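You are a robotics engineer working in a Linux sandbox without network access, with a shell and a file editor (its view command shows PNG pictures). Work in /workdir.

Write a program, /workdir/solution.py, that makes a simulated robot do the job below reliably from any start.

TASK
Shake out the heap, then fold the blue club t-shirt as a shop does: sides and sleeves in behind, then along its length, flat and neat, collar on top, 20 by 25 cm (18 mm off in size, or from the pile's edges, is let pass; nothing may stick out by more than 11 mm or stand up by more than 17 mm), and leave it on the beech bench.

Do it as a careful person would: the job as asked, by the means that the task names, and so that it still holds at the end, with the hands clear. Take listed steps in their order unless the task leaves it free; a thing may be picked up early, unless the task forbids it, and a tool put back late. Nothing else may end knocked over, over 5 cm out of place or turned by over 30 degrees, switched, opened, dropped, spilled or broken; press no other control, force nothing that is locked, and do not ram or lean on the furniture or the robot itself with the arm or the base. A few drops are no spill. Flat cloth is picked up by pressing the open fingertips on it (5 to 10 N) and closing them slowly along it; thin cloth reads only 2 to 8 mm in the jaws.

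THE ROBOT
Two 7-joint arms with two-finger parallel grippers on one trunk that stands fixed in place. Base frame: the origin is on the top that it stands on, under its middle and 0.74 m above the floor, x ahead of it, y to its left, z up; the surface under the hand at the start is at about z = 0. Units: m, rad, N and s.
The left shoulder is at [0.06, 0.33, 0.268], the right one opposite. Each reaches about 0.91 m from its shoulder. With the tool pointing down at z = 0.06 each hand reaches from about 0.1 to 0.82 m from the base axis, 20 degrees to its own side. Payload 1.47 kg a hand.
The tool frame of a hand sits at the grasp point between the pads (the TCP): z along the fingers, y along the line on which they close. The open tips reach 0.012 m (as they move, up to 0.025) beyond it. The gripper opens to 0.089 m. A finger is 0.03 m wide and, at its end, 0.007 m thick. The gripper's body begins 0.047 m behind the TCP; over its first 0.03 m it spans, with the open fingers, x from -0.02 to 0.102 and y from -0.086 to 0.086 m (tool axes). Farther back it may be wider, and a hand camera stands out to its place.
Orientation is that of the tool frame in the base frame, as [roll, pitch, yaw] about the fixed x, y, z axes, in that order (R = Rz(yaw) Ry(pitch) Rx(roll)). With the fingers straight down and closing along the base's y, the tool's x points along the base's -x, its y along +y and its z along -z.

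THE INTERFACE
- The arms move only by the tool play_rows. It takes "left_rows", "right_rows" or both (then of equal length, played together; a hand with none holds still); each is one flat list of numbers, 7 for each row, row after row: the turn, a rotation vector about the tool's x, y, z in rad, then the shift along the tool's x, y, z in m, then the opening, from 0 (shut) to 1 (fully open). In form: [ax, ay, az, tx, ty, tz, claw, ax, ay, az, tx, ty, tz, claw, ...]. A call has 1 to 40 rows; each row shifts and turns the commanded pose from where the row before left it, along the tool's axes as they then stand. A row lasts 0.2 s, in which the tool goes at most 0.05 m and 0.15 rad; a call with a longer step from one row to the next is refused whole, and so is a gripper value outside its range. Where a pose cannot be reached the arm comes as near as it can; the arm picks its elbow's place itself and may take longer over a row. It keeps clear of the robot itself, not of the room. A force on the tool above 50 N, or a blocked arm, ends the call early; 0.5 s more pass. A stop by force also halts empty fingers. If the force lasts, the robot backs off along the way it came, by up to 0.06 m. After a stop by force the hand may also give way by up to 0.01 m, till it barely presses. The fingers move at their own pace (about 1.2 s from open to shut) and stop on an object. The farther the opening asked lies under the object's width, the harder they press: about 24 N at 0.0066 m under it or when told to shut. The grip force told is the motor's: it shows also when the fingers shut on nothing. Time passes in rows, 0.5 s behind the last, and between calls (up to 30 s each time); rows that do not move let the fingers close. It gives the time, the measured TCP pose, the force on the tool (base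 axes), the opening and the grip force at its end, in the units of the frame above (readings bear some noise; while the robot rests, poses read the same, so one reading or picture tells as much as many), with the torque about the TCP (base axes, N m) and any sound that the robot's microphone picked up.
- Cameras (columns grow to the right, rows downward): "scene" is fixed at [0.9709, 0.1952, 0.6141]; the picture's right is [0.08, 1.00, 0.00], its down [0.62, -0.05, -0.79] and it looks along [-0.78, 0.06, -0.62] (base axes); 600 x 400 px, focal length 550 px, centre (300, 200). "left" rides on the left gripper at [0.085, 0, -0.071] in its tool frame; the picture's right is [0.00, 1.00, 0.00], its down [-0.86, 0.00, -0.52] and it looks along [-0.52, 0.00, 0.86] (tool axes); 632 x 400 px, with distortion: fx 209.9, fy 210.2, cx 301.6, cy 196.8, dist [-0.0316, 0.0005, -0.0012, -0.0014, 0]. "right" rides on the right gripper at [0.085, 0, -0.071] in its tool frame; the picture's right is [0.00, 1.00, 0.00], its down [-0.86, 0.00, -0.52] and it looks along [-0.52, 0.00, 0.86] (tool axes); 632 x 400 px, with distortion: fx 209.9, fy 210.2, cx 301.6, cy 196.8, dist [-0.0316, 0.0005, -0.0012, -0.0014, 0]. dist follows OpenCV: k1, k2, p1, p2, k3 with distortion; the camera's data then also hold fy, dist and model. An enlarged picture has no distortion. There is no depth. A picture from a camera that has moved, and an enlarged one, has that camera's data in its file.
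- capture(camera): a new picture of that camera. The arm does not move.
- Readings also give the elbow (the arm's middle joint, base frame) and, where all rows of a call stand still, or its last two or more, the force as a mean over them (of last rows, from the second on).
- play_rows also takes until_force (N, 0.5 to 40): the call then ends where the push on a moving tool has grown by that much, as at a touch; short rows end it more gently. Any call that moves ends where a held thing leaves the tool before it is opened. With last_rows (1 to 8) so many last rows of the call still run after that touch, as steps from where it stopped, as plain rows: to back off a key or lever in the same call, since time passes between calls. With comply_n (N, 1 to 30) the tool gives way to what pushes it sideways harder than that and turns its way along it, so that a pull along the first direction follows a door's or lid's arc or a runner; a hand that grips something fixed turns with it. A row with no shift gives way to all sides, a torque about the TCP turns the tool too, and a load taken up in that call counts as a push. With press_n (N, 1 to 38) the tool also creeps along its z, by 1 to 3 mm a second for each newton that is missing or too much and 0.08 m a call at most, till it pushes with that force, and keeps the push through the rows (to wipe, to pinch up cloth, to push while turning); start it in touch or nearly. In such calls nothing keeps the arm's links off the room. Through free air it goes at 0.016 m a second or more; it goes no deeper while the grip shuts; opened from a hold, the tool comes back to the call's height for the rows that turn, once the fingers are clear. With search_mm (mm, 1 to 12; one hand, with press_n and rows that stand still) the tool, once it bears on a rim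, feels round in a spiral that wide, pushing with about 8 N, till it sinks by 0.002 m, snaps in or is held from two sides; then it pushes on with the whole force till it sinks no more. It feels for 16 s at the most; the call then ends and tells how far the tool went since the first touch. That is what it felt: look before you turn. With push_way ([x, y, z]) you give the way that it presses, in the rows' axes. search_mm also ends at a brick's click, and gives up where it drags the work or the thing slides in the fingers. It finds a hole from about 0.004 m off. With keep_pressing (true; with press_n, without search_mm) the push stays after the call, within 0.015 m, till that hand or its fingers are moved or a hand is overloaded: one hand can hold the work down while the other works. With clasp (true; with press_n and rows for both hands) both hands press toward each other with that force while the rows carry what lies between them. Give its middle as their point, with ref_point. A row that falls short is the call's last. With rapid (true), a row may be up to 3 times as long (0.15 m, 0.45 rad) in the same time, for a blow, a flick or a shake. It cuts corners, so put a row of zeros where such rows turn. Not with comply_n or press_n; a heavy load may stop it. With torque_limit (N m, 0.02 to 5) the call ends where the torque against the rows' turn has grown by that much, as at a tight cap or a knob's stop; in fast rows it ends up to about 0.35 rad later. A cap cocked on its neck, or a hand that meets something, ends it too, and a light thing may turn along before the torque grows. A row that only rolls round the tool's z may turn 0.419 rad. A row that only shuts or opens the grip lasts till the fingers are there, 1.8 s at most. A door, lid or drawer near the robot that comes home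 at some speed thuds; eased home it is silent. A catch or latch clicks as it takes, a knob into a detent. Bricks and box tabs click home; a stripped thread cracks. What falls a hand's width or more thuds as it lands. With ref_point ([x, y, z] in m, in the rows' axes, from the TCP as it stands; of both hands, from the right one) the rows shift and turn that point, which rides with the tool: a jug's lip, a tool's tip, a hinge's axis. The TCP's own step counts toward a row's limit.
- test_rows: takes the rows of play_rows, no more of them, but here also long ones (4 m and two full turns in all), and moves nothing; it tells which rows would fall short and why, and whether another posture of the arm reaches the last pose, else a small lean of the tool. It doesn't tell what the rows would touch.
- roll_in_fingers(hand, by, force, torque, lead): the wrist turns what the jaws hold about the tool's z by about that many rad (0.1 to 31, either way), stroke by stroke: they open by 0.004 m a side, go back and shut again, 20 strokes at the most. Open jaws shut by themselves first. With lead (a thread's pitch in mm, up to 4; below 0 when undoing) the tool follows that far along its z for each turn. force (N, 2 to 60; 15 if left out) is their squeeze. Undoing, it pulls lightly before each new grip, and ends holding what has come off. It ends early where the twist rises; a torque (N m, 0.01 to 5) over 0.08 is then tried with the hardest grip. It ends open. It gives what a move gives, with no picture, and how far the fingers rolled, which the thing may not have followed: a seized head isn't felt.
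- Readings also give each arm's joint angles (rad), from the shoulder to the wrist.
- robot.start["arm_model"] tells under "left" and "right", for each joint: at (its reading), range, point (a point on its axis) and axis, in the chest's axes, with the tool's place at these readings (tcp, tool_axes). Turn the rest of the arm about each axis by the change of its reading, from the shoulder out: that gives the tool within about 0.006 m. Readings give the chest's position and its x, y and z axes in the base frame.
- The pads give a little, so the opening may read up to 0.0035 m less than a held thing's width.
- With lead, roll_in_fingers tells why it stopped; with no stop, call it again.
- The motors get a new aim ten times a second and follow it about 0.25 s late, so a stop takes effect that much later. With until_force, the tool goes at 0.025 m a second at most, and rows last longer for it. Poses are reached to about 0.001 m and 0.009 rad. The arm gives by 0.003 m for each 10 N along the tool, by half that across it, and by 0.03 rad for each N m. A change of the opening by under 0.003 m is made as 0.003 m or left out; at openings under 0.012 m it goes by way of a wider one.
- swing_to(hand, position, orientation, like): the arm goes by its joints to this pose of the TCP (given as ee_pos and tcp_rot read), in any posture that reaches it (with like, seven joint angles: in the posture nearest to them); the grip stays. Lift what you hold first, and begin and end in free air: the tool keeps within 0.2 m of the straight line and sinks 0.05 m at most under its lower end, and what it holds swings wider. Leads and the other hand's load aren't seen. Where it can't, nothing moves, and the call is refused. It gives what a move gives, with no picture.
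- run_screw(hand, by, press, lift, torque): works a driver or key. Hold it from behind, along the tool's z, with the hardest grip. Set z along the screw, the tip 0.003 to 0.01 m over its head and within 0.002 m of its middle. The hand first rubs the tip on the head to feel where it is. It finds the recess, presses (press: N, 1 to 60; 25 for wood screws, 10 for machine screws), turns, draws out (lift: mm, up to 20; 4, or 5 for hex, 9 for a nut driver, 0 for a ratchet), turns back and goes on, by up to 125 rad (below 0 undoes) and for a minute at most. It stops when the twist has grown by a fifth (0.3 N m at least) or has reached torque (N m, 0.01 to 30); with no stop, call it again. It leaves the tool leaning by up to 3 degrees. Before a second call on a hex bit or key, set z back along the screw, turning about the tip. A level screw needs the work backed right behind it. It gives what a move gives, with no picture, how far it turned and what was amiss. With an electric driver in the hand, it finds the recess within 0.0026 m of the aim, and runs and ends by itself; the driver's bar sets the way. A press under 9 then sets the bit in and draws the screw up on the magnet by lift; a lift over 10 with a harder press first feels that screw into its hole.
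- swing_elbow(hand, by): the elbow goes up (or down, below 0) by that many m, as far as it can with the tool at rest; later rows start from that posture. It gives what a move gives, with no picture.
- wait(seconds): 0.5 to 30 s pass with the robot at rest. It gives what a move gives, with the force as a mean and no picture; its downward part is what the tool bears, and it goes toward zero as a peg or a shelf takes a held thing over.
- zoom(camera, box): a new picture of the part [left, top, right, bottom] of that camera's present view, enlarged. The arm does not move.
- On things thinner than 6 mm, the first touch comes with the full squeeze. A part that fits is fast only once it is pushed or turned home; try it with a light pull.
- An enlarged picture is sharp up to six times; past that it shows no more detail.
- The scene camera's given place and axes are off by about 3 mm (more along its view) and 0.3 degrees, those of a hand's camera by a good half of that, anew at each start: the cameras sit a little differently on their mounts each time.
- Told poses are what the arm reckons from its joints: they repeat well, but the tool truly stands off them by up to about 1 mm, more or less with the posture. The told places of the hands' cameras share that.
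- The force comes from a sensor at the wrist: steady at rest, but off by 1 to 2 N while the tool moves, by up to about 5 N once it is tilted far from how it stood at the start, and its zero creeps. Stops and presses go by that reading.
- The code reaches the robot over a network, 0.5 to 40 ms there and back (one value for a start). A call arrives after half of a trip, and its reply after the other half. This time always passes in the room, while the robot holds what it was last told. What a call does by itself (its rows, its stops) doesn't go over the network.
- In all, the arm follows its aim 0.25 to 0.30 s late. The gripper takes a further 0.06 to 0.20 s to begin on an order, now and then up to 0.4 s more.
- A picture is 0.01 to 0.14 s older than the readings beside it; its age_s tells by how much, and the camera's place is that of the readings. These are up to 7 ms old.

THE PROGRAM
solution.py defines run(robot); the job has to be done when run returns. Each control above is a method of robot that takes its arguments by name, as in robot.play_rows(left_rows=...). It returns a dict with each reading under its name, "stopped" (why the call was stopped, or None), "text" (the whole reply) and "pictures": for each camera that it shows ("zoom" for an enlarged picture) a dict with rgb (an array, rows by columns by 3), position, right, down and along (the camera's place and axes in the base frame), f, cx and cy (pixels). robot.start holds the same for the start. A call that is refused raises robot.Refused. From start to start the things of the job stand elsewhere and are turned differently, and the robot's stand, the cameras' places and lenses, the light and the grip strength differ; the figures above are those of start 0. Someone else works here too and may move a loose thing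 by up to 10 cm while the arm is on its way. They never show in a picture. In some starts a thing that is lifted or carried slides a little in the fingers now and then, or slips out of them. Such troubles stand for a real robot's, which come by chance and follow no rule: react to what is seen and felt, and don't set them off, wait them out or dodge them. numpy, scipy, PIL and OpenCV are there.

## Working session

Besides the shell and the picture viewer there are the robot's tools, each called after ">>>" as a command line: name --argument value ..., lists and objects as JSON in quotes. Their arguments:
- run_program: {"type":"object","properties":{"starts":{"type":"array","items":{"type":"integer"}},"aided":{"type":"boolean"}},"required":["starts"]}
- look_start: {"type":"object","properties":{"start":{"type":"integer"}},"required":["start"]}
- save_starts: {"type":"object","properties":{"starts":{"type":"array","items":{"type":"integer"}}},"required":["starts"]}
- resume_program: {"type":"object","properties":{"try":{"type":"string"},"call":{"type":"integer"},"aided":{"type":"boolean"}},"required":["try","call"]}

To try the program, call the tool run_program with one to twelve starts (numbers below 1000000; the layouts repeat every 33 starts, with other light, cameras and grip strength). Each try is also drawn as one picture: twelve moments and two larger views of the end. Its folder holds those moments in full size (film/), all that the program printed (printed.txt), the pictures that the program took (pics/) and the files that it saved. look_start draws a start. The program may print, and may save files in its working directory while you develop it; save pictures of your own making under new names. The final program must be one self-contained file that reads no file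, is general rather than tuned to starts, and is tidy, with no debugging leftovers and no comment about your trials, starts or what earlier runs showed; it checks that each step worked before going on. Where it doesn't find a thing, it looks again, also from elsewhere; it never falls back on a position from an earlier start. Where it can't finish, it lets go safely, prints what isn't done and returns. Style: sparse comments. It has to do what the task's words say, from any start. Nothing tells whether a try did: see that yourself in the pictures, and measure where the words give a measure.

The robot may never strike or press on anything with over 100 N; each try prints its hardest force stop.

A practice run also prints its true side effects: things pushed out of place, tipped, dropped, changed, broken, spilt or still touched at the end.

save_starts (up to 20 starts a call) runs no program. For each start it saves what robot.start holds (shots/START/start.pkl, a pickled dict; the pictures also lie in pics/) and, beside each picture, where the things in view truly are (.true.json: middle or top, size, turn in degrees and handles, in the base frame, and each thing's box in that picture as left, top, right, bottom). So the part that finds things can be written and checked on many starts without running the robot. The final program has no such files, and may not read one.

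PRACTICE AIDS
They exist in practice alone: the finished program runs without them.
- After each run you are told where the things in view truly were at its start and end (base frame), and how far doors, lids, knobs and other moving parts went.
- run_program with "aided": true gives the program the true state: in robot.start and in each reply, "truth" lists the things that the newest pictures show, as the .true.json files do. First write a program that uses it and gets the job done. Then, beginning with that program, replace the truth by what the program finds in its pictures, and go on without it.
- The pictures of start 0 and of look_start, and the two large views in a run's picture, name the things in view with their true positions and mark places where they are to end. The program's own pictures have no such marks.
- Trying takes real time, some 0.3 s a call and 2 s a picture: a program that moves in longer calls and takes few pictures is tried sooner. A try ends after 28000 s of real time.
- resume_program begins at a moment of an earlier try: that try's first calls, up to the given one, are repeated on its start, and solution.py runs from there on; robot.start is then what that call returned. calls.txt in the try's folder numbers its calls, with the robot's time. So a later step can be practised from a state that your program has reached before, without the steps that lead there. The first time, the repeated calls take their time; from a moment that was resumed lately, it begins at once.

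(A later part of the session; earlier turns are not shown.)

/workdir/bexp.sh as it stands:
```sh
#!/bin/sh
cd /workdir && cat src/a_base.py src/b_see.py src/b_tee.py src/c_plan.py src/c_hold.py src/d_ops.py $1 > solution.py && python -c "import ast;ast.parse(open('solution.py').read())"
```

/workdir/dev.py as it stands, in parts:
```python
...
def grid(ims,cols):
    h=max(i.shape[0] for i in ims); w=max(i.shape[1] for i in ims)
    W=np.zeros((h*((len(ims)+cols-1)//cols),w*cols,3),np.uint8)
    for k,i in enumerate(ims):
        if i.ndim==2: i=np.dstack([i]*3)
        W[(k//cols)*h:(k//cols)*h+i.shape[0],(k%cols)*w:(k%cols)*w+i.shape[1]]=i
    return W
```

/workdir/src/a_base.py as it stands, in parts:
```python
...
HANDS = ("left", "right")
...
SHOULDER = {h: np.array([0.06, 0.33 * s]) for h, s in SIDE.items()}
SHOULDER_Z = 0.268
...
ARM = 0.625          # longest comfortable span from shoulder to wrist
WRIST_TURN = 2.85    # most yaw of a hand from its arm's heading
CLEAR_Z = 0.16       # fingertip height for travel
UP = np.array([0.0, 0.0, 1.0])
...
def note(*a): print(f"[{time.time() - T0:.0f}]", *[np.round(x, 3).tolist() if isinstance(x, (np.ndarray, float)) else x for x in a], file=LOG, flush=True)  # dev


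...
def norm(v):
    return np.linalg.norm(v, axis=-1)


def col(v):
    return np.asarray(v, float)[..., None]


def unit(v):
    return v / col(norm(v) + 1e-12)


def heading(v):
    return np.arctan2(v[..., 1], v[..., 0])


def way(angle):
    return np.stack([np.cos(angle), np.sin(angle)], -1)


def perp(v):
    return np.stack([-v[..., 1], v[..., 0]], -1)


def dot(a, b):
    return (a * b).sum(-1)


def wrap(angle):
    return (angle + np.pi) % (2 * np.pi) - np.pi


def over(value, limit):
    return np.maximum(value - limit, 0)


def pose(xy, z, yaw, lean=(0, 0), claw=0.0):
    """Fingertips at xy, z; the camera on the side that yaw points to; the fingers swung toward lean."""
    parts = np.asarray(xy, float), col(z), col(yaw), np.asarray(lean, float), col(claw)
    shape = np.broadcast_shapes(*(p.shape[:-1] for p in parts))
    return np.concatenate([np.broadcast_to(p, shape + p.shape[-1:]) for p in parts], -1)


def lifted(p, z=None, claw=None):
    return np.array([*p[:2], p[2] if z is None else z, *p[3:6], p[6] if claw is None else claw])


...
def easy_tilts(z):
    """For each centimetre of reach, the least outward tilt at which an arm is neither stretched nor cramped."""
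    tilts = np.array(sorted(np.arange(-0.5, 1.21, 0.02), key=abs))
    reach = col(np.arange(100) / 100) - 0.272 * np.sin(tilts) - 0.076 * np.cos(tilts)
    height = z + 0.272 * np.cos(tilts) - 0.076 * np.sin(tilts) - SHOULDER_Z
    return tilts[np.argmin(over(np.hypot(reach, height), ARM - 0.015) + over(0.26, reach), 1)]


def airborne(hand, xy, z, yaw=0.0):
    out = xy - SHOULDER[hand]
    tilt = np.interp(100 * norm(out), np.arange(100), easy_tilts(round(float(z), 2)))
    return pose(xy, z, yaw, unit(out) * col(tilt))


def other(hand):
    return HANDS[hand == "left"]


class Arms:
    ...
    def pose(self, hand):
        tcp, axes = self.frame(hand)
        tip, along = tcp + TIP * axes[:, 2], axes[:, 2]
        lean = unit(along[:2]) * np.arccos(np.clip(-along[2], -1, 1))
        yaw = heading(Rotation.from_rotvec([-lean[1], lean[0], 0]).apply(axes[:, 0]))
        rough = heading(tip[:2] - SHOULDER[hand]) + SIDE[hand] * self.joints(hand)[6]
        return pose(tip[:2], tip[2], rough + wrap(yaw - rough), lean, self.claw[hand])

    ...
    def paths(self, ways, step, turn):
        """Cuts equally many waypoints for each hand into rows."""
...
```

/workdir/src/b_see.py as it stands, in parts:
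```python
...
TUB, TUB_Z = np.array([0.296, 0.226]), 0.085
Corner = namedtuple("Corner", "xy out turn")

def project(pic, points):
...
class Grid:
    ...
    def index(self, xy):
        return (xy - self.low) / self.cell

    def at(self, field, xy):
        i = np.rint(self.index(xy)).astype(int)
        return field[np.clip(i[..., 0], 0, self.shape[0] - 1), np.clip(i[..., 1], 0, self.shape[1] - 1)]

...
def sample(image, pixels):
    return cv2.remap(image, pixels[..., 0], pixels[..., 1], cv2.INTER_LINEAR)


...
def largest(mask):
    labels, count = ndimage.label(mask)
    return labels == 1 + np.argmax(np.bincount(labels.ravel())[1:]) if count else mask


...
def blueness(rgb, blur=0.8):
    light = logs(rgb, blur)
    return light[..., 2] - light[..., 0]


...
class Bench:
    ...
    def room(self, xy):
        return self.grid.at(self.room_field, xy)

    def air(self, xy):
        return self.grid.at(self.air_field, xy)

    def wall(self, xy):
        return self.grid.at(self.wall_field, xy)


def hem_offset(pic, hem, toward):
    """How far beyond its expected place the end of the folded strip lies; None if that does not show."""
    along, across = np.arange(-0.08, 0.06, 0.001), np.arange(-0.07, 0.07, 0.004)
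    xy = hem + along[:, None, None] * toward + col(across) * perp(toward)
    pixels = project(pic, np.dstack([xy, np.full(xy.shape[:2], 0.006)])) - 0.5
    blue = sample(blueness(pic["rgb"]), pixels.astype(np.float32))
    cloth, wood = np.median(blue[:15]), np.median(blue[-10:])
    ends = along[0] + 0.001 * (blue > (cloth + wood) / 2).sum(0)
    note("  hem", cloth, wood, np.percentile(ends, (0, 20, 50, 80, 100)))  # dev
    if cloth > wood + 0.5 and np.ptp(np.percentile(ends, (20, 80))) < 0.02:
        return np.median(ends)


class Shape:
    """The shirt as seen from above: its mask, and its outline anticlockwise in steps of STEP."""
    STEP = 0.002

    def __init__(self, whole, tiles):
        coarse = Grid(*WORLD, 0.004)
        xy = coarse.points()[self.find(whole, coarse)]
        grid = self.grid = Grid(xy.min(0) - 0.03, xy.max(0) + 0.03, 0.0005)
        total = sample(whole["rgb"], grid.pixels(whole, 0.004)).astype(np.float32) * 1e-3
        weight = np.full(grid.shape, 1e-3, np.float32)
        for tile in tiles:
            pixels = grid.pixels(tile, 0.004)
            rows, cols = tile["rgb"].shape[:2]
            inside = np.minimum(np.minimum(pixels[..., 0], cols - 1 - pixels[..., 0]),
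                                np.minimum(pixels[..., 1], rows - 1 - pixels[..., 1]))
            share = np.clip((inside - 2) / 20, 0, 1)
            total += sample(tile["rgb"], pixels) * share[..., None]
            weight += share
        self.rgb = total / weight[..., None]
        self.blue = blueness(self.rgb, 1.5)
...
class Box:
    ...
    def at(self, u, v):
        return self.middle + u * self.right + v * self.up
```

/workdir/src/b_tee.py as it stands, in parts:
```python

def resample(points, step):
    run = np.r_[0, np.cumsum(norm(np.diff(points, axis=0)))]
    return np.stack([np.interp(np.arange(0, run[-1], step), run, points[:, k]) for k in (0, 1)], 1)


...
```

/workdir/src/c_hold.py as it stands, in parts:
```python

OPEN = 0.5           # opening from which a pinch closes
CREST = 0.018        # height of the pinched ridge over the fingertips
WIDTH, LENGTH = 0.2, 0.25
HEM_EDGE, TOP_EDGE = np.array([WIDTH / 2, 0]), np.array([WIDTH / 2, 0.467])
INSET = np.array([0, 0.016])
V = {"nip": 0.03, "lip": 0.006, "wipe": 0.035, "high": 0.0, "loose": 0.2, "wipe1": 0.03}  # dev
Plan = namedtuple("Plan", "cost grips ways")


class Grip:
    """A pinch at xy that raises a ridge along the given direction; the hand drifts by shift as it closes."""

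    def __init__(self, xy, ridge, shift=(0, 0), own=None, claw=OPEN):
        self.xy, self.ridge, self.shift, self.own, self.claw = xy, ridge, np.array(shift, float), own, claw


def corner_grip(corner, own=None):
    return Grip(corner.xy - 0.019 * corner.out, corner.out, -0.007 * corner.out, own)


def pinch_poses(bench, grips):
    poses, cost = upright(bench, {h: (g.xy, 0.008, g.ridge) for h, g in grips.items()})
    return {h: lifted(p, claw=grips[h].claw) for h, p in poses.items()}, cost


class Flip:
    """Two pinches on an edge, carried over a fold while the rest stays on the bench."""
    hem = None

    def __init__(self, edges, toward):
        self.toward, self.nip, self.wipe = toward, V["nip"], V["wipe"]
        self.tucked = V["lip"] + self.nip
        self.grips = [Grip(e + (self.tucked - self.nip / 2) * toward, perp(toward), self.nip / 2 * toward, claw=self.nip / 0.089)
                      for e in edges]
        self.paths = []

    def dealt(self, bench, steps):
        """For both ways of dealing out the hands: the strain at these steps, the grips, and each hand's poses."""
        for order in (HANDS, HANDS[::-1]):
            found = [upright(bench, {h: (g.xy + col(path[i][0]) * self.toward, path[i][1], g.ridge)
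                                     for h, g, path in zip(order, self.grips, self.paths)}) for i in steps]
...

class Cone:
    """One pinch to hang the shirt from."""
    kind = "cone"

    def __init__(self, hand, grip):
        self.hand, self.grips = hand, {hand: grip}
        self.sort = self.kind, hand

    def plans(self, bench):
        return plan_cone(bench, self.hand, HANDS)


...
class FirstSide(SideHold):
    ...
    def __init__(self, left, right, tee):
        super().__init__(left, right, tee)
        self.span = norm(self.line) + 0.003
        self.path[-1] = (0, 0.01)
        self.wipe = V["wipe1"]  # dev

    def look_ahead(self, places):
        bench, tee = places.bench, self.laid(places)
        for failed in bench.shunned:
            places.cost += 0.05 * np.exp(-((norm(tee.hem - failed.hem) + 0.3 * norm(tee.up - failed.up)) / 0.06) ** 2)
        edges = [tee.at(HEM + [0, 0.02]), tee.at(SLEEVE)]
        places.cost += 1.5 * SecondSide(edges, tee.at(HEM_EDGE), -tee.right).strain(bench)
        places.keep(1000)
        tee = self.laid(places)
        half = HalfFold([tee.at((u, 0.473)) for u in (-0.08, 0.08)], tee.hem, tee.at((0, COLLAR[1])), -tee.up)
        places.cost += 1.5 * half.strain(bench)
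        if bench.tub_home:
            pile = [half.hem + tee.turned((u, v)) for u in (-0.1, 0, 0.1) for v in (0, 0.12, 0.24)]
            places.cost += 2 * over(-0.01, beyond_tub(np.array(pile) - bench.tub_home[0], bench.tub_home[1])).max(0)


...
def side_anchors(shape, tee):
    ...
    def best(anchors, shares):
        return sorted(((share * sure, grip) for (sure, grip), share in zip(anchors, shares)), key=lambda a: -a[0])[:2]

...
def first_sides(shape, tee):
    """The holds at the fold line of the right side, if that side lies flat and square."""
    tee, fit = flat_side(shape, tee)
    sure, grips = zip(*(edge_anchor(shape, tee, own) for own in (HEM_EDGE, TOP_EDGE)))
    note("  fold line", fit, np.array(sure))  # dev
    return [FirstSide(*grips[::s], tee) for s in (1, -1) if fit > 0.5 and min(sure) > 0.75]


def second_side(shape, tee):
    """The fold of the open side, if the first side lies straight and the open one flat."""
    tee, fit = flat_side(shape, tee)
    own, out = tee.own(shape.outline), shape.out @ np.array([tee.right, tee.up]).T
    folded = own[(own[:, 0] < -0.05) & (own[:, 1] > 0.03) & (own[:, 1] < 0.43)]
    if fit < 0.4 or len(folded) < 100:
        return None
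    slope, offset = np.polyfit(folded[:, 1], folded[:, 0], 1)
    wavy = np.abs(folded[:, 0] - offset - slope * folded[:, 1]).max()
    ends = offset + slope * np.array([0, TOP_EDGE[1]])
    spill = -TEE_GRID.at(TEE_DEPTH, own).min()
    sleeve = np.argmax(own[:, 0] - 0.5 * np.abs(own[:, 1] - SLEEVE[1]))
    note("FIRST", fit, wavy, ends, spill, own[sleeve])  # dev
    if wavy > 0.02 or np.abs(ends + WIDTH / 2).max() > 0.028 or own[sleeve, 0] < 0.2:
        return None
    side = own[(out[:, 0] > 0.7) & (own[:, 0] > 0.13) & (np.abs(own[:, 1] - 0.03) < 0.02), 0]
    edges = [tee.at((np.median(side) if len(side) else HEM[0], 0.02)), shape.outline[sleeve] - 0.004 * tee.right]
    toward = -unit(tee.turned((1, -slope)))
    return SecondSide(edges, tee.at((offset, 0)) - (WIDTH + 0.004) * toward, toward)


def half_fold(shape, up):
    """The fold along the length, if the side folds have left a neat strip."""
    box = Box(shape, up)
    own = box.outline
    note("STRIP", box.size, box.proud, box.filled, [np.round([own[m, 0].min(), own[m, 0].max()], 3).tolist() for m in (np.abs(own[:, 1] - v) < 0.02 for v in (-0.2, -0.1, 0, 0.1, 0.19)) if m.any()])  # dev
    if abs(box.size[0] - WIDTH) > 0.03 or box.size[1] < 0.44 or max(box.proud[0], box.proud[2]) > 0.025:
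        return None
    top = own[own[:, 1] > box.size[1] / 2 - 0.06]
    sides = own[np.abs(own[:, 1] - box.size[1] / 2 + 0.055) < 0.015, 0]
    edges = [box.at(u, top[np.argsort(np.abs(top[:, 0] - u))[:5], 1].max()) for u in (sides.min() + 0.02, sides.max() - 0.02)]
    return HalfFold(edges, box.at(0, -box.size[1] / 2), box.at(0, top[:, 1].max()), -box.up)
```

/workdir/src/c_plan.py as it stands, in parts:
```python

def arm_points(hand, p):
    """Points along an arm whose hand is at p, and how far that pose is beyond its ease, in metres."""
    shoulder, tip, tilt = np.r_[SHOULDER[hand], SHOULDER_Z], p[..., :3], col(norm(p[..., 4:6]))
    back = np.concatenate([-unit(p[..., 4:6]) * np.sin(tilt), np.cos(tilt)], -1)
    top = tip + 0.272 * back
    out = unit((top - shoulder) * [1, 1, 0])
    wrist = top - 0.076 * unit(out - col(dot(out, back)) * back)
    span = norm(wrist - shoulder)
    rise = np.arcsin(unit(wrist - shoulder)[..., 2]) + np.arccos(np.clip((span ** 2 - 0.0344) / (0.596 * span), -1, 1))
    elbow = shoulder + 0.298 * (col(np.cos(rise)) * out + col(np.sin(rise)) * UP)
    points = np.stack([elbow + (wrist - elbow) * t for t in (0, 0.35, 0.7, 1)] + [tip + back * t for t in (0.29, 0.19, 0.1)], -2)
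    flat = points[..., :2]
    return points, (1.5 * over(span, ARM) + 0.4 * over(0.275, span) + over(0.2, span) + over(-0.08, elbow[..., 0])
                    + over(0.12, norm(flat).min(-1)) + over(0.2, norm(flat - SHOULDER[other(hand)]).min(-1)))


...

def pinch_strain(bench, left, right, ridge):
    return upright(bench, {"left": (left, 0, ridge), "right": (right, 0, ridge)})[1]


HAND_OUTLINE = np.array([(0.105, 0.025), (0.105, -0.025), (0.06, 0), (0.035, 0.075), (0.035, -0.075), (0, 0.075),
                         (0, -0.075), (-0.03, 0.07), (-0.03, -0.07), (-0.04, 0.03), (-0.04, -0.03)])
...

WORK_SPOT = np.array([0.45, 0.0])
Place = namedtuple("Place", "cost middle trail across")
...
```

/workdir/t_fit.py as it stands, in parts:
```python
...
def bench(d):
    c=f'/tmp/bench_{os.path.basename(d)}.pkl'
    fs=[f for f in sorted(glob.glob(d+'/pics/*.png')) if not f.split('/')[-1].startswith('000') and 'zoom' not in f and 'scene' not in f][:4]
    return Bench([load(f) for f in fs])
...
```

View /workdir/pics/m.png

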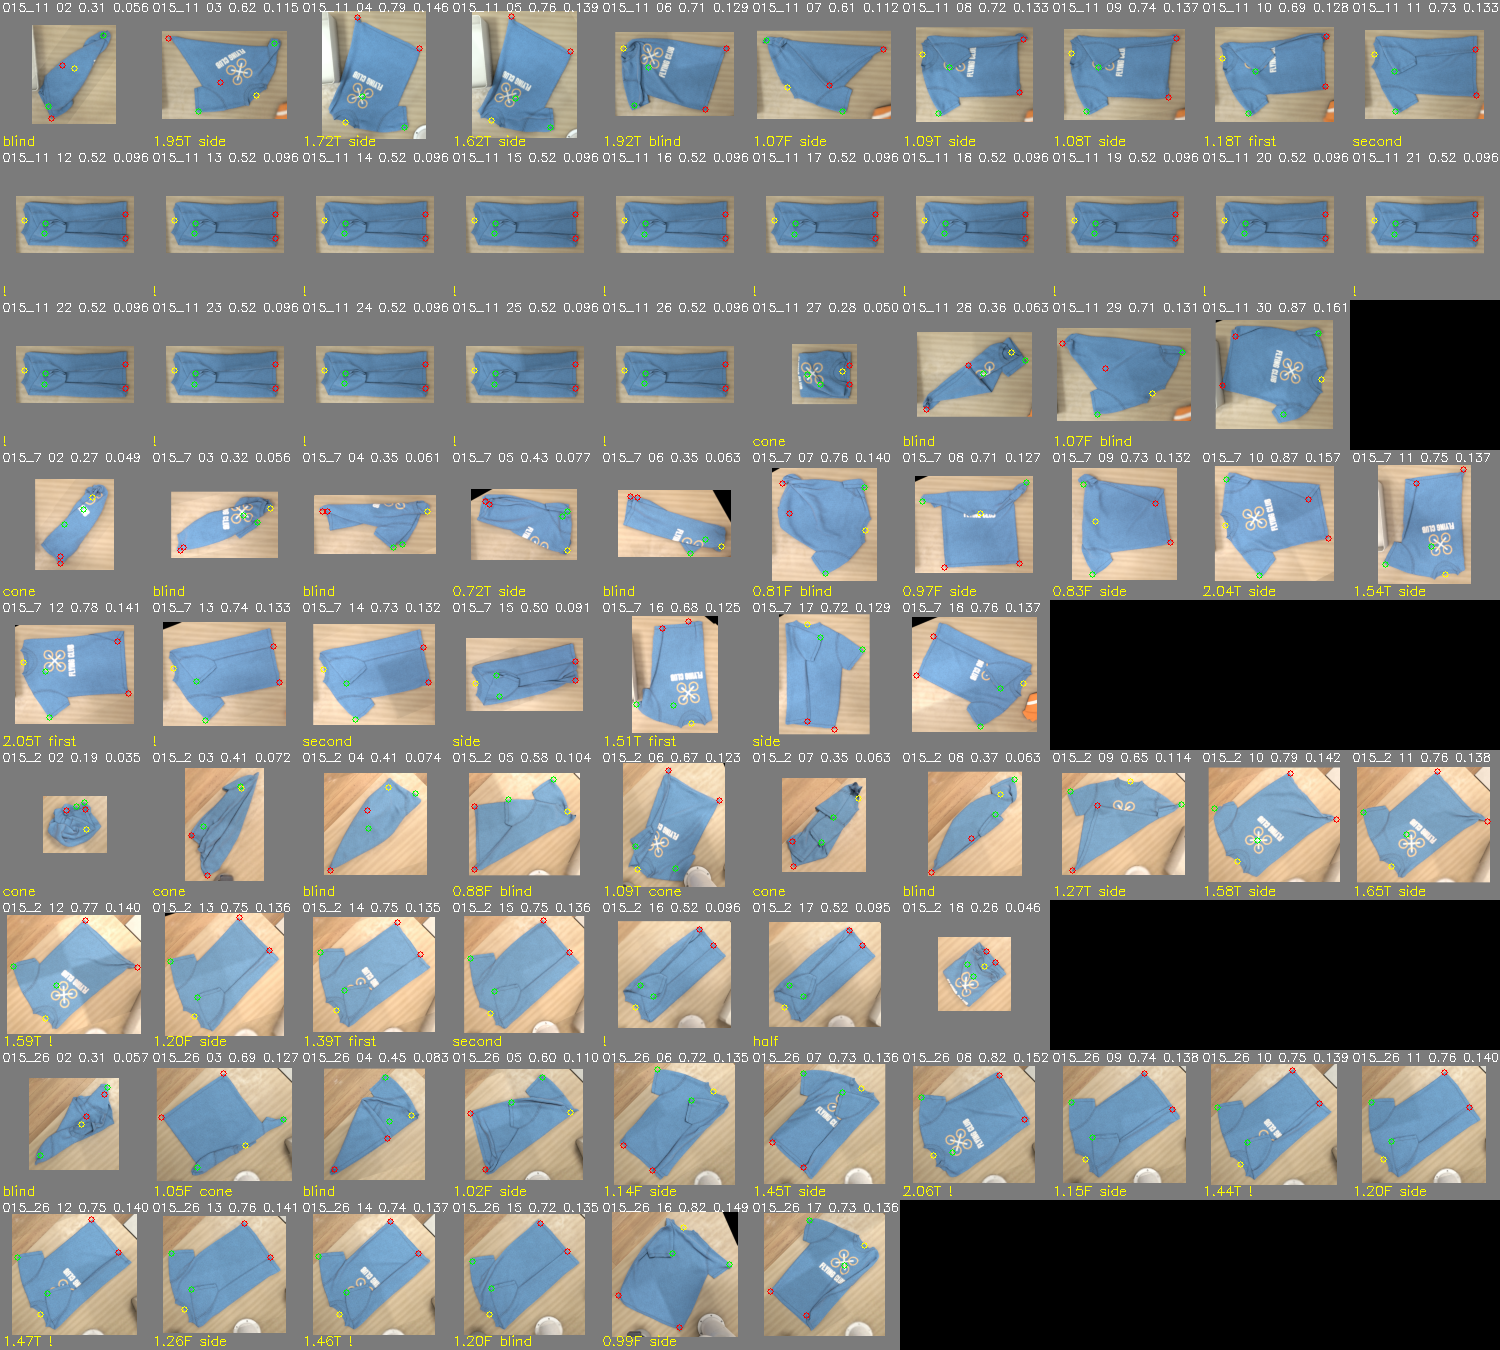

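```bash
cd /workdir; python - <<'E'
import re
def sub(f,a,b,n=1):
    s=open(f).read()
    assert s.count(a)>=1,(f,a)
    open(f,'w').write(s.replace(a,b) if n==0 else s.replace(a,b,n))
def between(f,a,b,new):
    s=open(f).read(); i=s.index(a); j=s.index(b,i) if b else len(s)
    open(f,'w').write(s[:i]+new+s[j:])

# ---- a_base
sub('src/a_base.py','np.arange(-0.5, 1.21, 0.02)','np.arange(-0.8, 1.21, 0.02)')

# ---- c_plan
between('src/c_plan.py','def arm_points','def pinch_strain','''LINK_RADII = np.array([0.075, 0.075, 0.075, 0.05, 0.05, 0.06, 0.06, 0.055, 0.06])
ELBOW_BACK = -0.08   # an elbow farther back may meet a wall


def arm_points(hand, p):
    """Points along an arm whose hand is at p, the elbow third, and the span from its shoulder to its wrist."""
    shoulder, tip, tilt = np.r_[SHOULDER[hand], SHOULDER_Z], p[..., :3], col(norm(p[..., 4:6]))
    back = np.concatenate([-unit(p[..., 4:6]) * np.sin(tilt), np.cos(tilt)], -1)
    top = tip + 0.272 * back
    out = unit((top - shoulder) * [1, 1, 0])
    wrist = top - 0.076 * unit(out - col(dot(out, back)) * back)
    span = norm(wrist - shoulder)
    rise = np.arcsin(unit(wrist - shoulder)[..., 2]) + np.arccos(np.clip((span ** 2 - 0.0344) / (0.596 * span), -1, 1))
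    elbow = shoulder + 0.298 * (col(np.cos(rise)) * out + col(np.sin(rise)) * UP)
    points = ([shoulder + (elbow - shoulder) * t for t in (0.4, 0.7)] + [elbow + (wrist - elbow) * t for t in (0, 0.35, 0.7, 1)]
              + [tip + back * t for t in (0.29, 0.19, 0.1)])
    return np.stack(points, -2), span


def strain(bench, poses):
    """How far the hands at these poses lack reach or room, in metres."""
    total, arms = 0, []
    for hand, p in poses.items():
        points, span = arm_points(hand, p)
        xy, flat = p[..., :2], points[..., :2]
        reach = 1.5 * over(span, ARM) + 0.4 * over(0.275, span) + over(0.2, span)
        body = over(0.12, norm(flat).min(-1)) + over(0.21, norm(flat - SHOULDER[other(hand)]).min(-1))
        body = body + 2 * over(0.17, norm(xy - SHOULDER[hand]))
        walls = over(0.12, bench.wall(xy)) + 3 * over(ELBOW_BACK + 0.02, flat[..., 2, 0])
        low = 2 * over(0.08, bench.air(xy - 0.09 * p[..., 4:6])) + 2 * over(0.035, bench.room(xy))
        total = total + reach + body + walls + (p[..., 2] < 0.06) * low
        arms.append(points.astype(np.float32))
    if len(arms) == 2:
        gap = (norm(arms[0][..., None, :] - arms[1][..., None, :, :]) - LINK_RADII - col(LINK_RADII)).min((-1, -2))
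        total = total + 0.5 * over(0.015, gap) + 1.5 * over(-0.005, gap)
    return total


def upright(bench, spots, dislike=0.012):
    """Poses at (xy, z, ridge) for each hand, leaning only along the ridge so that both fingers are level; their strain."""
    tilts = np.array([0, 0.2, -0.2, 0.4, -0.4])
    poses, cost = {}, 0
    for axis, (hand, (xy, z, ridge)) in enumerate(spots.items()):
        tilt = tilts.reshape([-1 if k == axis else 1 for k in range(1 + np.ndim(xy))])
        poses[hand] = pose(xy, z, heading(ridge), col(tilt) * ridge)
        cost = cost + dislike * np.abs(tilt)
    cost = cost + strain(bench, poses)
    rest = cost.shape[2:]
    best = (*np.unravel_index(cost.reshape(-1, *rest).argmin(0), cost.shape[:2]), *np.indices(rest))
    return {h: np.broadcast_to(p, (*cost.shape, 7))[best] for h, p in poses.items()}, cost[best]


def bite(p):
    """The shift that brings the lower corners of leaning fingers to where their middles were."""
    return np.r_[0.011 * unit(p[4:6]), np.zeros(5)]


''')
between('src/c_plan.py','HAND_OUTLINE','WORK_SPOT','''HAND_OUTLINE = np.array([(0.12, 0.025), (0.12, -0.025), (0.06, 0), (0.035, 0.075), (0.035, -0.075), (0, 0.075),
                         (0, -0.075), (-0.03, 0.07), (-0.03, -0.07), (-0.04, 0.03), (-0.04, -0.03)])
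HAND_SPINE = np.array([(0, -0.05), (0, -0.025), (0, 0), (0, 0.025), (0, 0.05), (0.03, 0), (0.06, 0), (0.09, 0)])
NUDGES = np.array([r * way(k * np.pi / 4) for r in (0, 0.05, 0.1) for k in range(8 if r else 1)])


def on_hand(p, points):
    return p[:2] - 0.09 * p[4:6] + points @ np.array([way(p[3]), perp(way(p[3]))])


def knock(bench, p):
    """How much too near the gripper or its camera comes to a wall, a shoulder or something on the bench."""
    outline = on_hand(p, HAND_OUTLINE)
    shoulders = max(over(0.08, norm(outline - xy)).max() for xy in SHOULDER.values())
    return (over(0.025, bench.wall(outline)).max() + (p[2] < 0.3) * shoulders
            + (p[2] < 0.06) * over(0.008, bench.air(outline)).max())


def hands_apart(p, q):
    return norm(on_hand(p, HAND_SPINE)[:, None] - on_hand(q, HAND_SPINE)).min() - 0.07


def elbow_clear(hand, points):
    between = np.linspace(points[:-1], points[1:], 8)
    return arm_points(hand, between)[0][..., 2, 0].min() > ELBOW_BACK


def hovers(bench, poses):
    """Poses in free air about over those given, from which the arms can swing freely."""
    choices, cost = {}, 0
    for axis, (hand, p) in enumerate(poses.items()):
        xy = p[:2] + NUDGES
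        above = airborne(hand, xy, max(p[2], CLEAR_Z), p[3]) + np.r_[np.zeros(6), p[6]]
        own = (0.05 * norm(NUDGES) + over(0.17, bench.wall(xy)) + over(0.25, norm(xy - SHOULDER[other(hand)]))
               + 0.3 * over(0.06, bench.air(xy)) + [2 * knock(bench, q) for q in above])
        choices[hand], cost = np.expand_dims(above, 1 - axis), cost + np.expand_dims(own, 1 - axis)
    cost = cost + 2 * strain(bench, choices)
    if len(choices) == 2:
        cost = cost + 0.5 * over(0.32, norm(choices["left"][..., :2] - choices["right"][..., :2]))
    best = np.unravel_index(cost.argmin(), cost.shape)
    return {h: np.broadcast_to(p, (*cost.shape, 7))[best] for h, p in choices.items()}


def turn_wrists(bench, ways):
    """The ways again, with each hand at a half turn that keeps its wrist in range and its camera clear; best first."""
    options = {}
    for hand, points in ways.items():
        options[hand] = []
        for half in range(-4, 5):
            turned = np.array(points) + [0, 0, 0, half * np.pi, 0, 0, 0]
            out = heading(turned[:, :2] - SHOULDER[hand])
            twist = np.abs(turned[:, 3] - out)
            turned[:, 3] = np.clip(turned[:, 3], out - WRIST_TURN, out + WRIST_TURN)
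            worst = max(knock(bench, p) for p in turned)
            if twist[0] <= WRIST_TURN and worst < 0.012 and elbow_clear(hand, turned):
                cost = 3 * worst + 0.04 * over(twist.max(), WRIST_TURN) + 0.004 * over(twist.max(), 1.6)
                options[hand].append((cost, list(turned)))
    found = []
    for choice in itertools.product(*options.values()):
        costs, points = zip(*choice)
        gap = min(map(hands_apart, *points)) if len(points) == 2 else 1
        if gap > 0.012:
            found.append((sum(costs) + 0.3 * over(0.09, gap), dict(zip(ways, points))))
    return [ways for _, ways in sorted(found, key=lambda f: f[0])]


''')

# ---- c_hold
between('src/c_hold.py','OPEN = 0.5','class Cone','''OPEN = 0.5           # opening from which a pinch closes
NIP = 0.03           # cloth that a small pinch on an edge gathers
TUCKED = 0.034       # how far from the edge such a pinch ends
LOOSE = 0.18         # opening at which the fingers stroke an edge flat
CREST = 0.018        # height of the pinched ridge over the fingertips
HEM_EDGE, TOP_EDGE = np.array([0.112, 0]), np.array([0.112, 0.463])
INSET = np.array([0, 0.016])
Plan = namedtuple("Plan", "cost grips ways")


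class Grip:
    """A pinch at xy that raises a ridge along the given direction; the hand drifts by shift as it closes."""

    def __init__(self, xy, ridge, shift=(0, 0), own=None, claw=OPEN):
        self.xy, self.ridge, self.shift, self.own, self.claw = xy, ridge, np.array(shift, float), own, claw


def corner_grip(corner, own=None):
    return Grip(corner.xy - 0.019 * corner.out, corner.out, -0.007 * corner.out, own)


def pinch_poses(bench, grips):
    poses, cost = upright(bench, {h: (g.xy, 0.008, g.ridge) for h, g in grips.items()})
    return {h: lifted(p + bite(p), claw=grips[h].claw) for h, p in poses.items()}, cost


class Flip:
    """Two pinches on an edge, carried over a fold while the rest stays on the bench, and then stroked flat."""
    hem = None

    def __init__(self, edges, toward, arcs, stroke):
        self.toward = toward
        self.grips = [Grip(e + (TUCKED - NIP / 2) * toward, perp(toward), NIP / 2 * toward, claw=NIP / 0.089) for e in edges]
        self.paths = [[(0, 0.008), *((NIP / 2 + x, z) for x, z in (*arc, np.add(arc[-1], stroke)))] for arc in arcs]

    def dealt(self, bench, steps):
        """For both ways of dealing out the hands: the strain at these steps, the grips, and each hand's poses."""
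        for order in (HANDS, HANDS[::-1]):
            found = [upright(bench, {h: (g.xy + col(path[i][0]) * self.toward, path[i][1], g.ridge)
                                     for h, g, path in zip(order, self.grips, self.paths)}, 0.02) for i in steps]
            yield Plan(sum(f[1] for f in found), dict(zip(order, self.grips)), {h: [f[0][h] for f in found] for h in HANDS})

    def strain(self, bench):
        return np.min([plan.cost for plan in self.dealt(bench, self.telling)], 0)

    def plans(self, bench):
        steps = range(len(self.paths[0]))
        found = sorted(self.dealt(bench, steps), key=lambda plan: plan.cost)
        for plan, hand in itertools.product(found, HANDS):
            first, *rest = (p + bite(plan.ways[hand][0]) for p in plan.ways[hand])
            plan.ways[hand] = [lifted(first, claw=NIP / 0.089)] + [lifted(p, p[2] + 0.012 * norm(p[4:6])) for p in rest]
        return [plan for plan in found if plan.cost < 0.08 * len(steps)]


class SecondSide(Flip):
    """The side that still lies open goes over the fold line, by its hem corner and its sleeve."""
    kind, telling = "second", (0, -1)

    def __init__(self, edges, fold, toward):
        radii = [dot(fold - edge, toward) - TUCKED for edge in edges]
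        arcs = [[(x * radius, z * radius + low * x / 2) for x, z in ((0.4, 0.45), (1, 0.85), (1.6, 0.5), (2, 0))]
                for radius, low in zip(radii, (0.014, 0.018))]
        super().__init__(edges, toward, arcs, 0.045)


class HalfFold(Flip):
    """The shoulders rise, drawing the hem along behind them, and go down on the hem."""
    kind, telling = "half", (0, 2, -1)

    def __init__(self, edges, hem, collar, toward):
        self.root = (edges[0] + edges[1]) / 2 + TUCKED * toward
        self.hem = hem - 0.105 * toward
        end = dot(self.hem - self.root, toward) - dot(self.root - collar, toward) + 0.012
        arc = [(0, 0.1), (0, 0.23), (end - 0.2, 0.2), (end - 0.09, 0.125), (end - 0.03, 0.06), (end, 0.03)]
        super().__init__(edges, toward, [arc, arc], 0.055, 0.007)

    def following(self, p, hem):
        """The pose moved and turned along with the hem, which has slid to where it is seen."""
        turn = wrap(heading(hem - self.root) - heading(self.hem - self.root))
        return pose(hem + (p[:2] - self.hem) @ np.array([way(turn), perp(way(turn))]), p[2], p[3] + turn, p[4:6])


''')
sub('src/c_hold.py','''def __init__(self, edges, toward, arcs, stroke):''','''def __init__(self, edges, toward, arcs, stroke, sink=0.0):''')
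sub('src/c_hold.py','''[[(0, 0.008), *((NIP / 2 + x, z) for x, z in (*arc, np.add(arc[-1], stroke)))] for arc in arcs]''','''[[(0, 0.008)] + [(NIP / 2 + x, z) for x, z in (*arc, (arc[-1][0] + stroke, arc[-1][1] - sink))]
                      for arc in arcs]''')
sub('src/c_hold.py','''        self.span = norm(self.line) + 0.003
        self.path[-1] = (0, 0.01)
        self.wipe = V["wipe1"]  # dev
''','''        self.path[-1] = (0, 0.01)
''')
sub('src/c_hold.py','SecondSide(edges, tee.at(HEM_EDGE), -tee.right)','SecondSide(edges, tee.at((WIDTH / 2, 0)), -tee.right)')
sub('src/c_hold.py','''key=lambda a: -a[0])[:2]''','''key=lambda a: -a[0])[:3]''')
sub('src/c_hold.py','if fit > 0.5 and min(sure)','if fit > 0.45 and min(sure)')
sub('src/c_hold.py','if wavy > 0.02 or np.abs(ends + WIDTH / 2).max() > 0.028 or own[sleeve, 0] < 0.2:','if wavy > 0.012 or np.abs(ends + WIDTH / 2).max() > 0.019 or np.ptp(ends) > 0.024 or own[sleeve, 0] < 0.2:')
sub('src/c_hold.py','(WIDTH + 0.004) * toward','(WIDTH - 0.003) * toward')
sub('src/c_hold.py','if abs(box.size[0] - WIDTH) > 0.03 or box.size[1] < 0.44 or max(box.proud[0], box.proud[2]) > 0.025:','if abs(box.size[0] - WIDTH) > 0.014 or box.size[1] < 0.46 or max(box.proud[0], box.proud[2]) > 0.012:')
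sub('src/c_hold.py','(sides.min() + 0.02, sides.max() - 0.02)','(sides.min() + 0.022, sides.max() - 0.022)')

# ---- b_see
sub('src/b_see.py','Corner = namedtuple','WIDTH, LENGTH = 0.2, 0.25\nCorner = namedtuple')
between('src/b_see.py','def hem_offset','class Shape','''def hem_middle(pic, hem, toward):
    """The middle of the folded strip's end, sought near hem; None if that does not show."""
    along, across = np.arange(-0.11, 0.07, 0.001), np.arange(-0.16, 0.16, 0.001)
    xy = hem + along[:, None, None] * toward + col(across) * perp(toward)
    pixels = project(pic, np.dstack([xy, np.full(xy.shape[:2], 0.005)])) - 0.5
    cloth = largest(sample(blueness(pic["rgb"]), pixels.astype(np.float32)) > 0.15)
    end = int(np.percentile(cloth[:, np.abs(across) < 0.06].sum(0), 30))
    if not 45 < end < len(along) - 5:
        return None
    sides = across[cloth[end - 40:end - 10].mean(0) > 0.5]
    note("  hem", along[end], sides[[0, -1]] if len(sides) else None)  # dev
    if 170 < len(sides) < 250:
        return hem + along[end] * toward + sides.mean() * perp(toward)


''')
sub('src/b_see.py','def __init__(self, whole, tiles):','def __init__(self, whole, tiles, z=0.004):')
sub('src/b_see.py','grid.pixels(whole, 0.004)).astype','grid.pixels(whole, z)).astype')
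sub('src/b_see.py','pixels = grid.pixels(tile, 0.004)','pixels = grid.pixels(tile, z)')
sub('src/b_see.py','''def resample(''','''def resample(''') if 0 else None
E
grep -n "def resample" src/*.py; cat mock.py t_mock.py
```

```text
src/b_tee.py:3:def resample(points, step):
"""kinematic stand-in robot, only to catch python errors"""
from dev import *
import sys
from scipy.spatial.transform import Rotation as Ro
class Refused(Exception): pass
class Mock:
    Refused=Refused
    def __init__(s,run,start,paint):
        s.start=pickle.load(open(f'shots/{start}/start.pkl','rb'))
        s.st={k:v for k,v in s.start.items() if k!='pictures'}
        s.survey=[]
        s.paint=paint; s.n=0; s.yaw={}
        for h,sg in (('left',1),('right',-1)):
            p=np.array(s.st[h+'_ee_pos']); s.yaw[h]=np.arctan2(p[1]-.33*sg,p[0]-.06)+sg*s.st[h+'_joint angles'][6]
    def fr(s,h): return np.array(s.st[h+'_ee_pos']),Ro.from_euler('xyz',s.st[h+'_tcp_rot']).as_matrix()
    def reply(s,**k):
        d=dict(s.st); d.update(stopped=None,text='',pictures={}); d.update(k); return d
    def play_rows(s,left_rows=None,right_rows=None,rapid=False,**o):
        for h,rows,sg in (('left',left_rows,1),('right',right_rows,-1)):
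            if rows is None: continue
            rows=np.array(rows).reshape(-1,7); assert len(rows)<=40 and np.isfinite(rows).all()
            p,R=s.fr(h)
            for r in rows:
                k=3 if rapid else 1
                assert np.linalg.norm(r[:3])<=.15*k+1e-6 and np.linalg.norm(r[3:6])<=.05*k+1e-6,(h,r)
                assert 0<=r[6]<=1
                p=p+R@r[3:6]; s.yaw[h]+=(R@r[:3])[2]; R=R@Ro.from_rotvec(r[:3]).as_matrix()
            s.st[h+'_ee_pos']=list(p); s.st[h+'_tcp_rot']=list(Ro.from_matrix(R).as_euler('xyz'))
            s.st[h+'_finger_gap']=max(rows[-1,6]*.089,.002)
            s.st[h+'_joint angles']=[0,-.3,0,1.9,0,1.4,sg*(s.yaw[h]-np.arctan2(p[1]-.33*sg,p[0]-.06))]
        s.st['clock']+=.2*len(left_rows or right_rows)/7+.5
        return s.reply()
    def test_rows(s,**k): return s.reply()
    def wait(s,seconds): s.st['clock']+=seconds; return s.reply()
    def swing_to(s,hand,position,orientation,like):
        s.st[hand+'_ee_pos']=list(position); s.st[hand+'_tcp_rot']=list(orientation); s.st[hand+'_joint angles']=list(like); sg=1 if hand=='left' else -1
        assert abs(like[6])<3.05
        s.yaw[hand]=np.arctan2(position[1]-.33*sg,position[0]-.06)+sg*like[6]; s.st['clock']+=2.5
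        return s.reply()
    def swing_elbow(s,**k): return s.reply()
    def cam(s,h):
        p,R=s.fr(h)
        return dict(position=p+R@[.085,0,-.071],right=R@[0,1.,0],down=R@[-.856,0,-.517],along=R@[-.517,0,.856],f=210.,cx=301.6,cy=196.8)
    def render(s,c):
        v,u=np.indices((400,632))+.5
        d=c['along']+((u-c['cx'])/c['f'])[...,None]*c['right']+((v-c['cy'])/c['f'])[...,None]*c['down']
        t=(0.004-c['position'][2])/np.minimum(d[...,2],-1e-3)
        c['rgb']=s.paint(s,(c['position']+t[...,None]*d)[...,:2]); return c
    def capture(s,camera):
        if camera!='scene' and s.survey: pic=s.survey.pop(0)
        else: s.n+=1; pic=s.render(s.cam('left' if camera=='scene' else camera))
        return s.reply(pictures={camera:pic},**({'truth':s.truth} if hasattr(s,'truth') else {}))
    def zoom(s,camera,box):
        assert box[0]>=0 and box[1]>=0 and box[2]<=632 and box[3]<=400,box
        c=s.cam(camera); k=min(632/(box[2]-box[0]),400/(box[3]-box[1]))
        c.update(f=210*k,cx=316+(301.6-(box[0]+box[2])/2)*k,cy=200+(196.8-(box[1]+box[3])/2)*k)
        return s.reply(pictures={'zoom':s.render(c)})
# follows each operation geometrically, to check the planner and the face logic
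from t_brk import *
import lib
from mock import Mock
import random
def poly(r,uv): return r.o+np.asarray(uv)@r.M
def paint(r,xy):
    m=np.zeros((2000,2000,3),np.uint8); m[:]=(200,170,120)
    I=lambda p:((p+1)*1000).astype(np.int32)
    cv2.fillPoly(m,[I(poly(r,r.P))],(40,70,150))
    if r.pr and np.linalg.det(r.M)>0:
        for u in np.arange(-.07,.07,.007): cv2.line(m,I(poly(r,(u,.257))),I(poly(r,(u,.281))),(235,235,240),3)
        for u in (-.028,.028):
            for v in (-.028,.028): cv2.circle(m,I(poly(r,(u,.349+v))),20,(230,140,40),6)
    i=np.clip((xy+1)*1000,0,1999).astype(int)
    return m[i[...,1],i[...,0]]
def put(r,pl,pr,L,R,behind,inner):
    e=unit(pl-pr); n=perp(e)*np.sign(dot(perp(e),inner-pl))
    r.M=np.array([e,n]).T@np.array([unit(L-R),behind]); r.o=(L+R)/2-(pl+pr)/2@r.M
def go(a,seed):
    st=int(a.split('start')[1].split(':')[0]); lib.RNG=np.random.default_rng(seed); lib.AGAIN=False
    rng=random.Random(seed); r=Mock(None,st,paint); f=Folder(r); B=f.bench=bench6(a); f.slides=9; f.spot=B.grid.points()[B.shirt].mean(0); B.tub_moved=lambda p:False
    r.P=np.array([way(a)*(.08+.03*(k%2)) for k,a in enumerate(np.arange(0,6.28,.628)+rng.random())]); r.M=np.eye(2); r.o=f.spot; r.pr=False
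    frames=[]
    def frame(txt,pts):
        v=np.ascontiguousarray(np.dstack([B.solid*120,B.free*120,B.free*0]).astype(np.uint8)); P=lambda p: tuple(int(x) for x in B.grid.index(p)[::-1])
        cv2.fillPoly(v,[np.array([P(p) for p in poly(r,r.P)])],(90,130,255) if np.linalg.det(r.M)>0 else (40,60,160))
        for k,(p,c) in enumerate(zip(pts,((255,255,255),(255,255,0),(255,255,255),(255,255,0)))): cv2.circle(v,P(p),3,c,-1 if k>1 else 1)
        v=np.ascontiguousarray(v[::-1,::-1][25:205,65:295]); cv2.putText(v,txt,(2,12),0,.45,(255,255,255),1); frames.append(v)
    lc=f.lay_cone
    def lay_cone(hand,pts):
        lc(hand,pts); b=unit(pts[3][:2]-pts[-1][:2]); r.M=np.array([-perp(b),b]); r.o=pts[-1][:2]; r.P=np.array([(0,-.02),(.06,.25),(.06,.4),(0,.5),(-.06,.4),(-.06,.25)]); r.pr=False; frame(f'{st} cone {hand}',[pts[0][:2]])
    f.lay_cone=lay_cone; c=f.carry; fl=f.flip
    def carry(hold,place):
        if not c(hold,place): return False
        L,R=f.held; behind=place.trail; G=hold.grips
        own=[(g.xy-r.o)@np.linalg.inv(r.M) for g in G.values()]
        if hold.kind=='blind':
            s=rng.choice((1,-1)); ends=[HEM*[s,1]+[-.01*s,.02],SLEEVE*[-s,1]+[.03*s,-.01]]; rng.shuffle(ends)
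            put(r,*ends,L,R,behind,SLEEVE*[s,1]); r.P=np.array([HEM,ARMPIT,CUFF,SLEEVE,SEAM,(.066,.478),COLLAR,NECK,COLLAR*[-1,1],(-.066,.478),SEAM*[-1,1],SLEEVE*[-1,1]])*[s,1]; r.pr=True
        else:
            put(r,*own,L-CREST*behind,R-CREST*behind,behind,np.array([0,.25])); s=np.sign(own[0][0]); r.s=s
            r.P=np.c_[s*np.minimum(s*TEE[:,0],max(abs(own[0][0]),abs(own[1][0]))),TEE[:,1]]
        frame(f'{hold.kind} {getattr(hold,"sort","")} {place[0]:.2f}'.replace("'",''),[G['left'].xy,G['right'].xy,L,R]); return True
    def flip(fold,plan):
        if not fl(fold,plan): return False
        if fold.kind=='second': r.P=np.c_[np.clip(TEE[:,0],-.1,.1),TEE[:,1]]
        else:
            r.M=r.M*[[1],[-1]]; r.o=fold.hem-np.array([0,.494])@r.M; r.P=np.array([(-.1,.247),(.1,.247),(.1,.494),(-.1,.494)])
        frame(f'{fold.kind} {plan.cost:.2f}',[plan.ways[h][i][:2] for i in (0,-1) for h in HANDS]); return True
    f.carry=carry; f.flip=flip; f.side_views=lambda:0; lib.MOST_MOVES=10
    t=time.time(); ok=f.work(); print(a,seed,ok,f.done[1:],round(r.st['clock']),round(time.time()-t),flush=True)
    return (frames+[frames[0]*0]*8)[:8]
ims=[]
for a in sys.argv[1:]:
    a,seed=a.split('/'); ims+=go('014_start'+a,int(seed))
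save(grid(ims,8))
```

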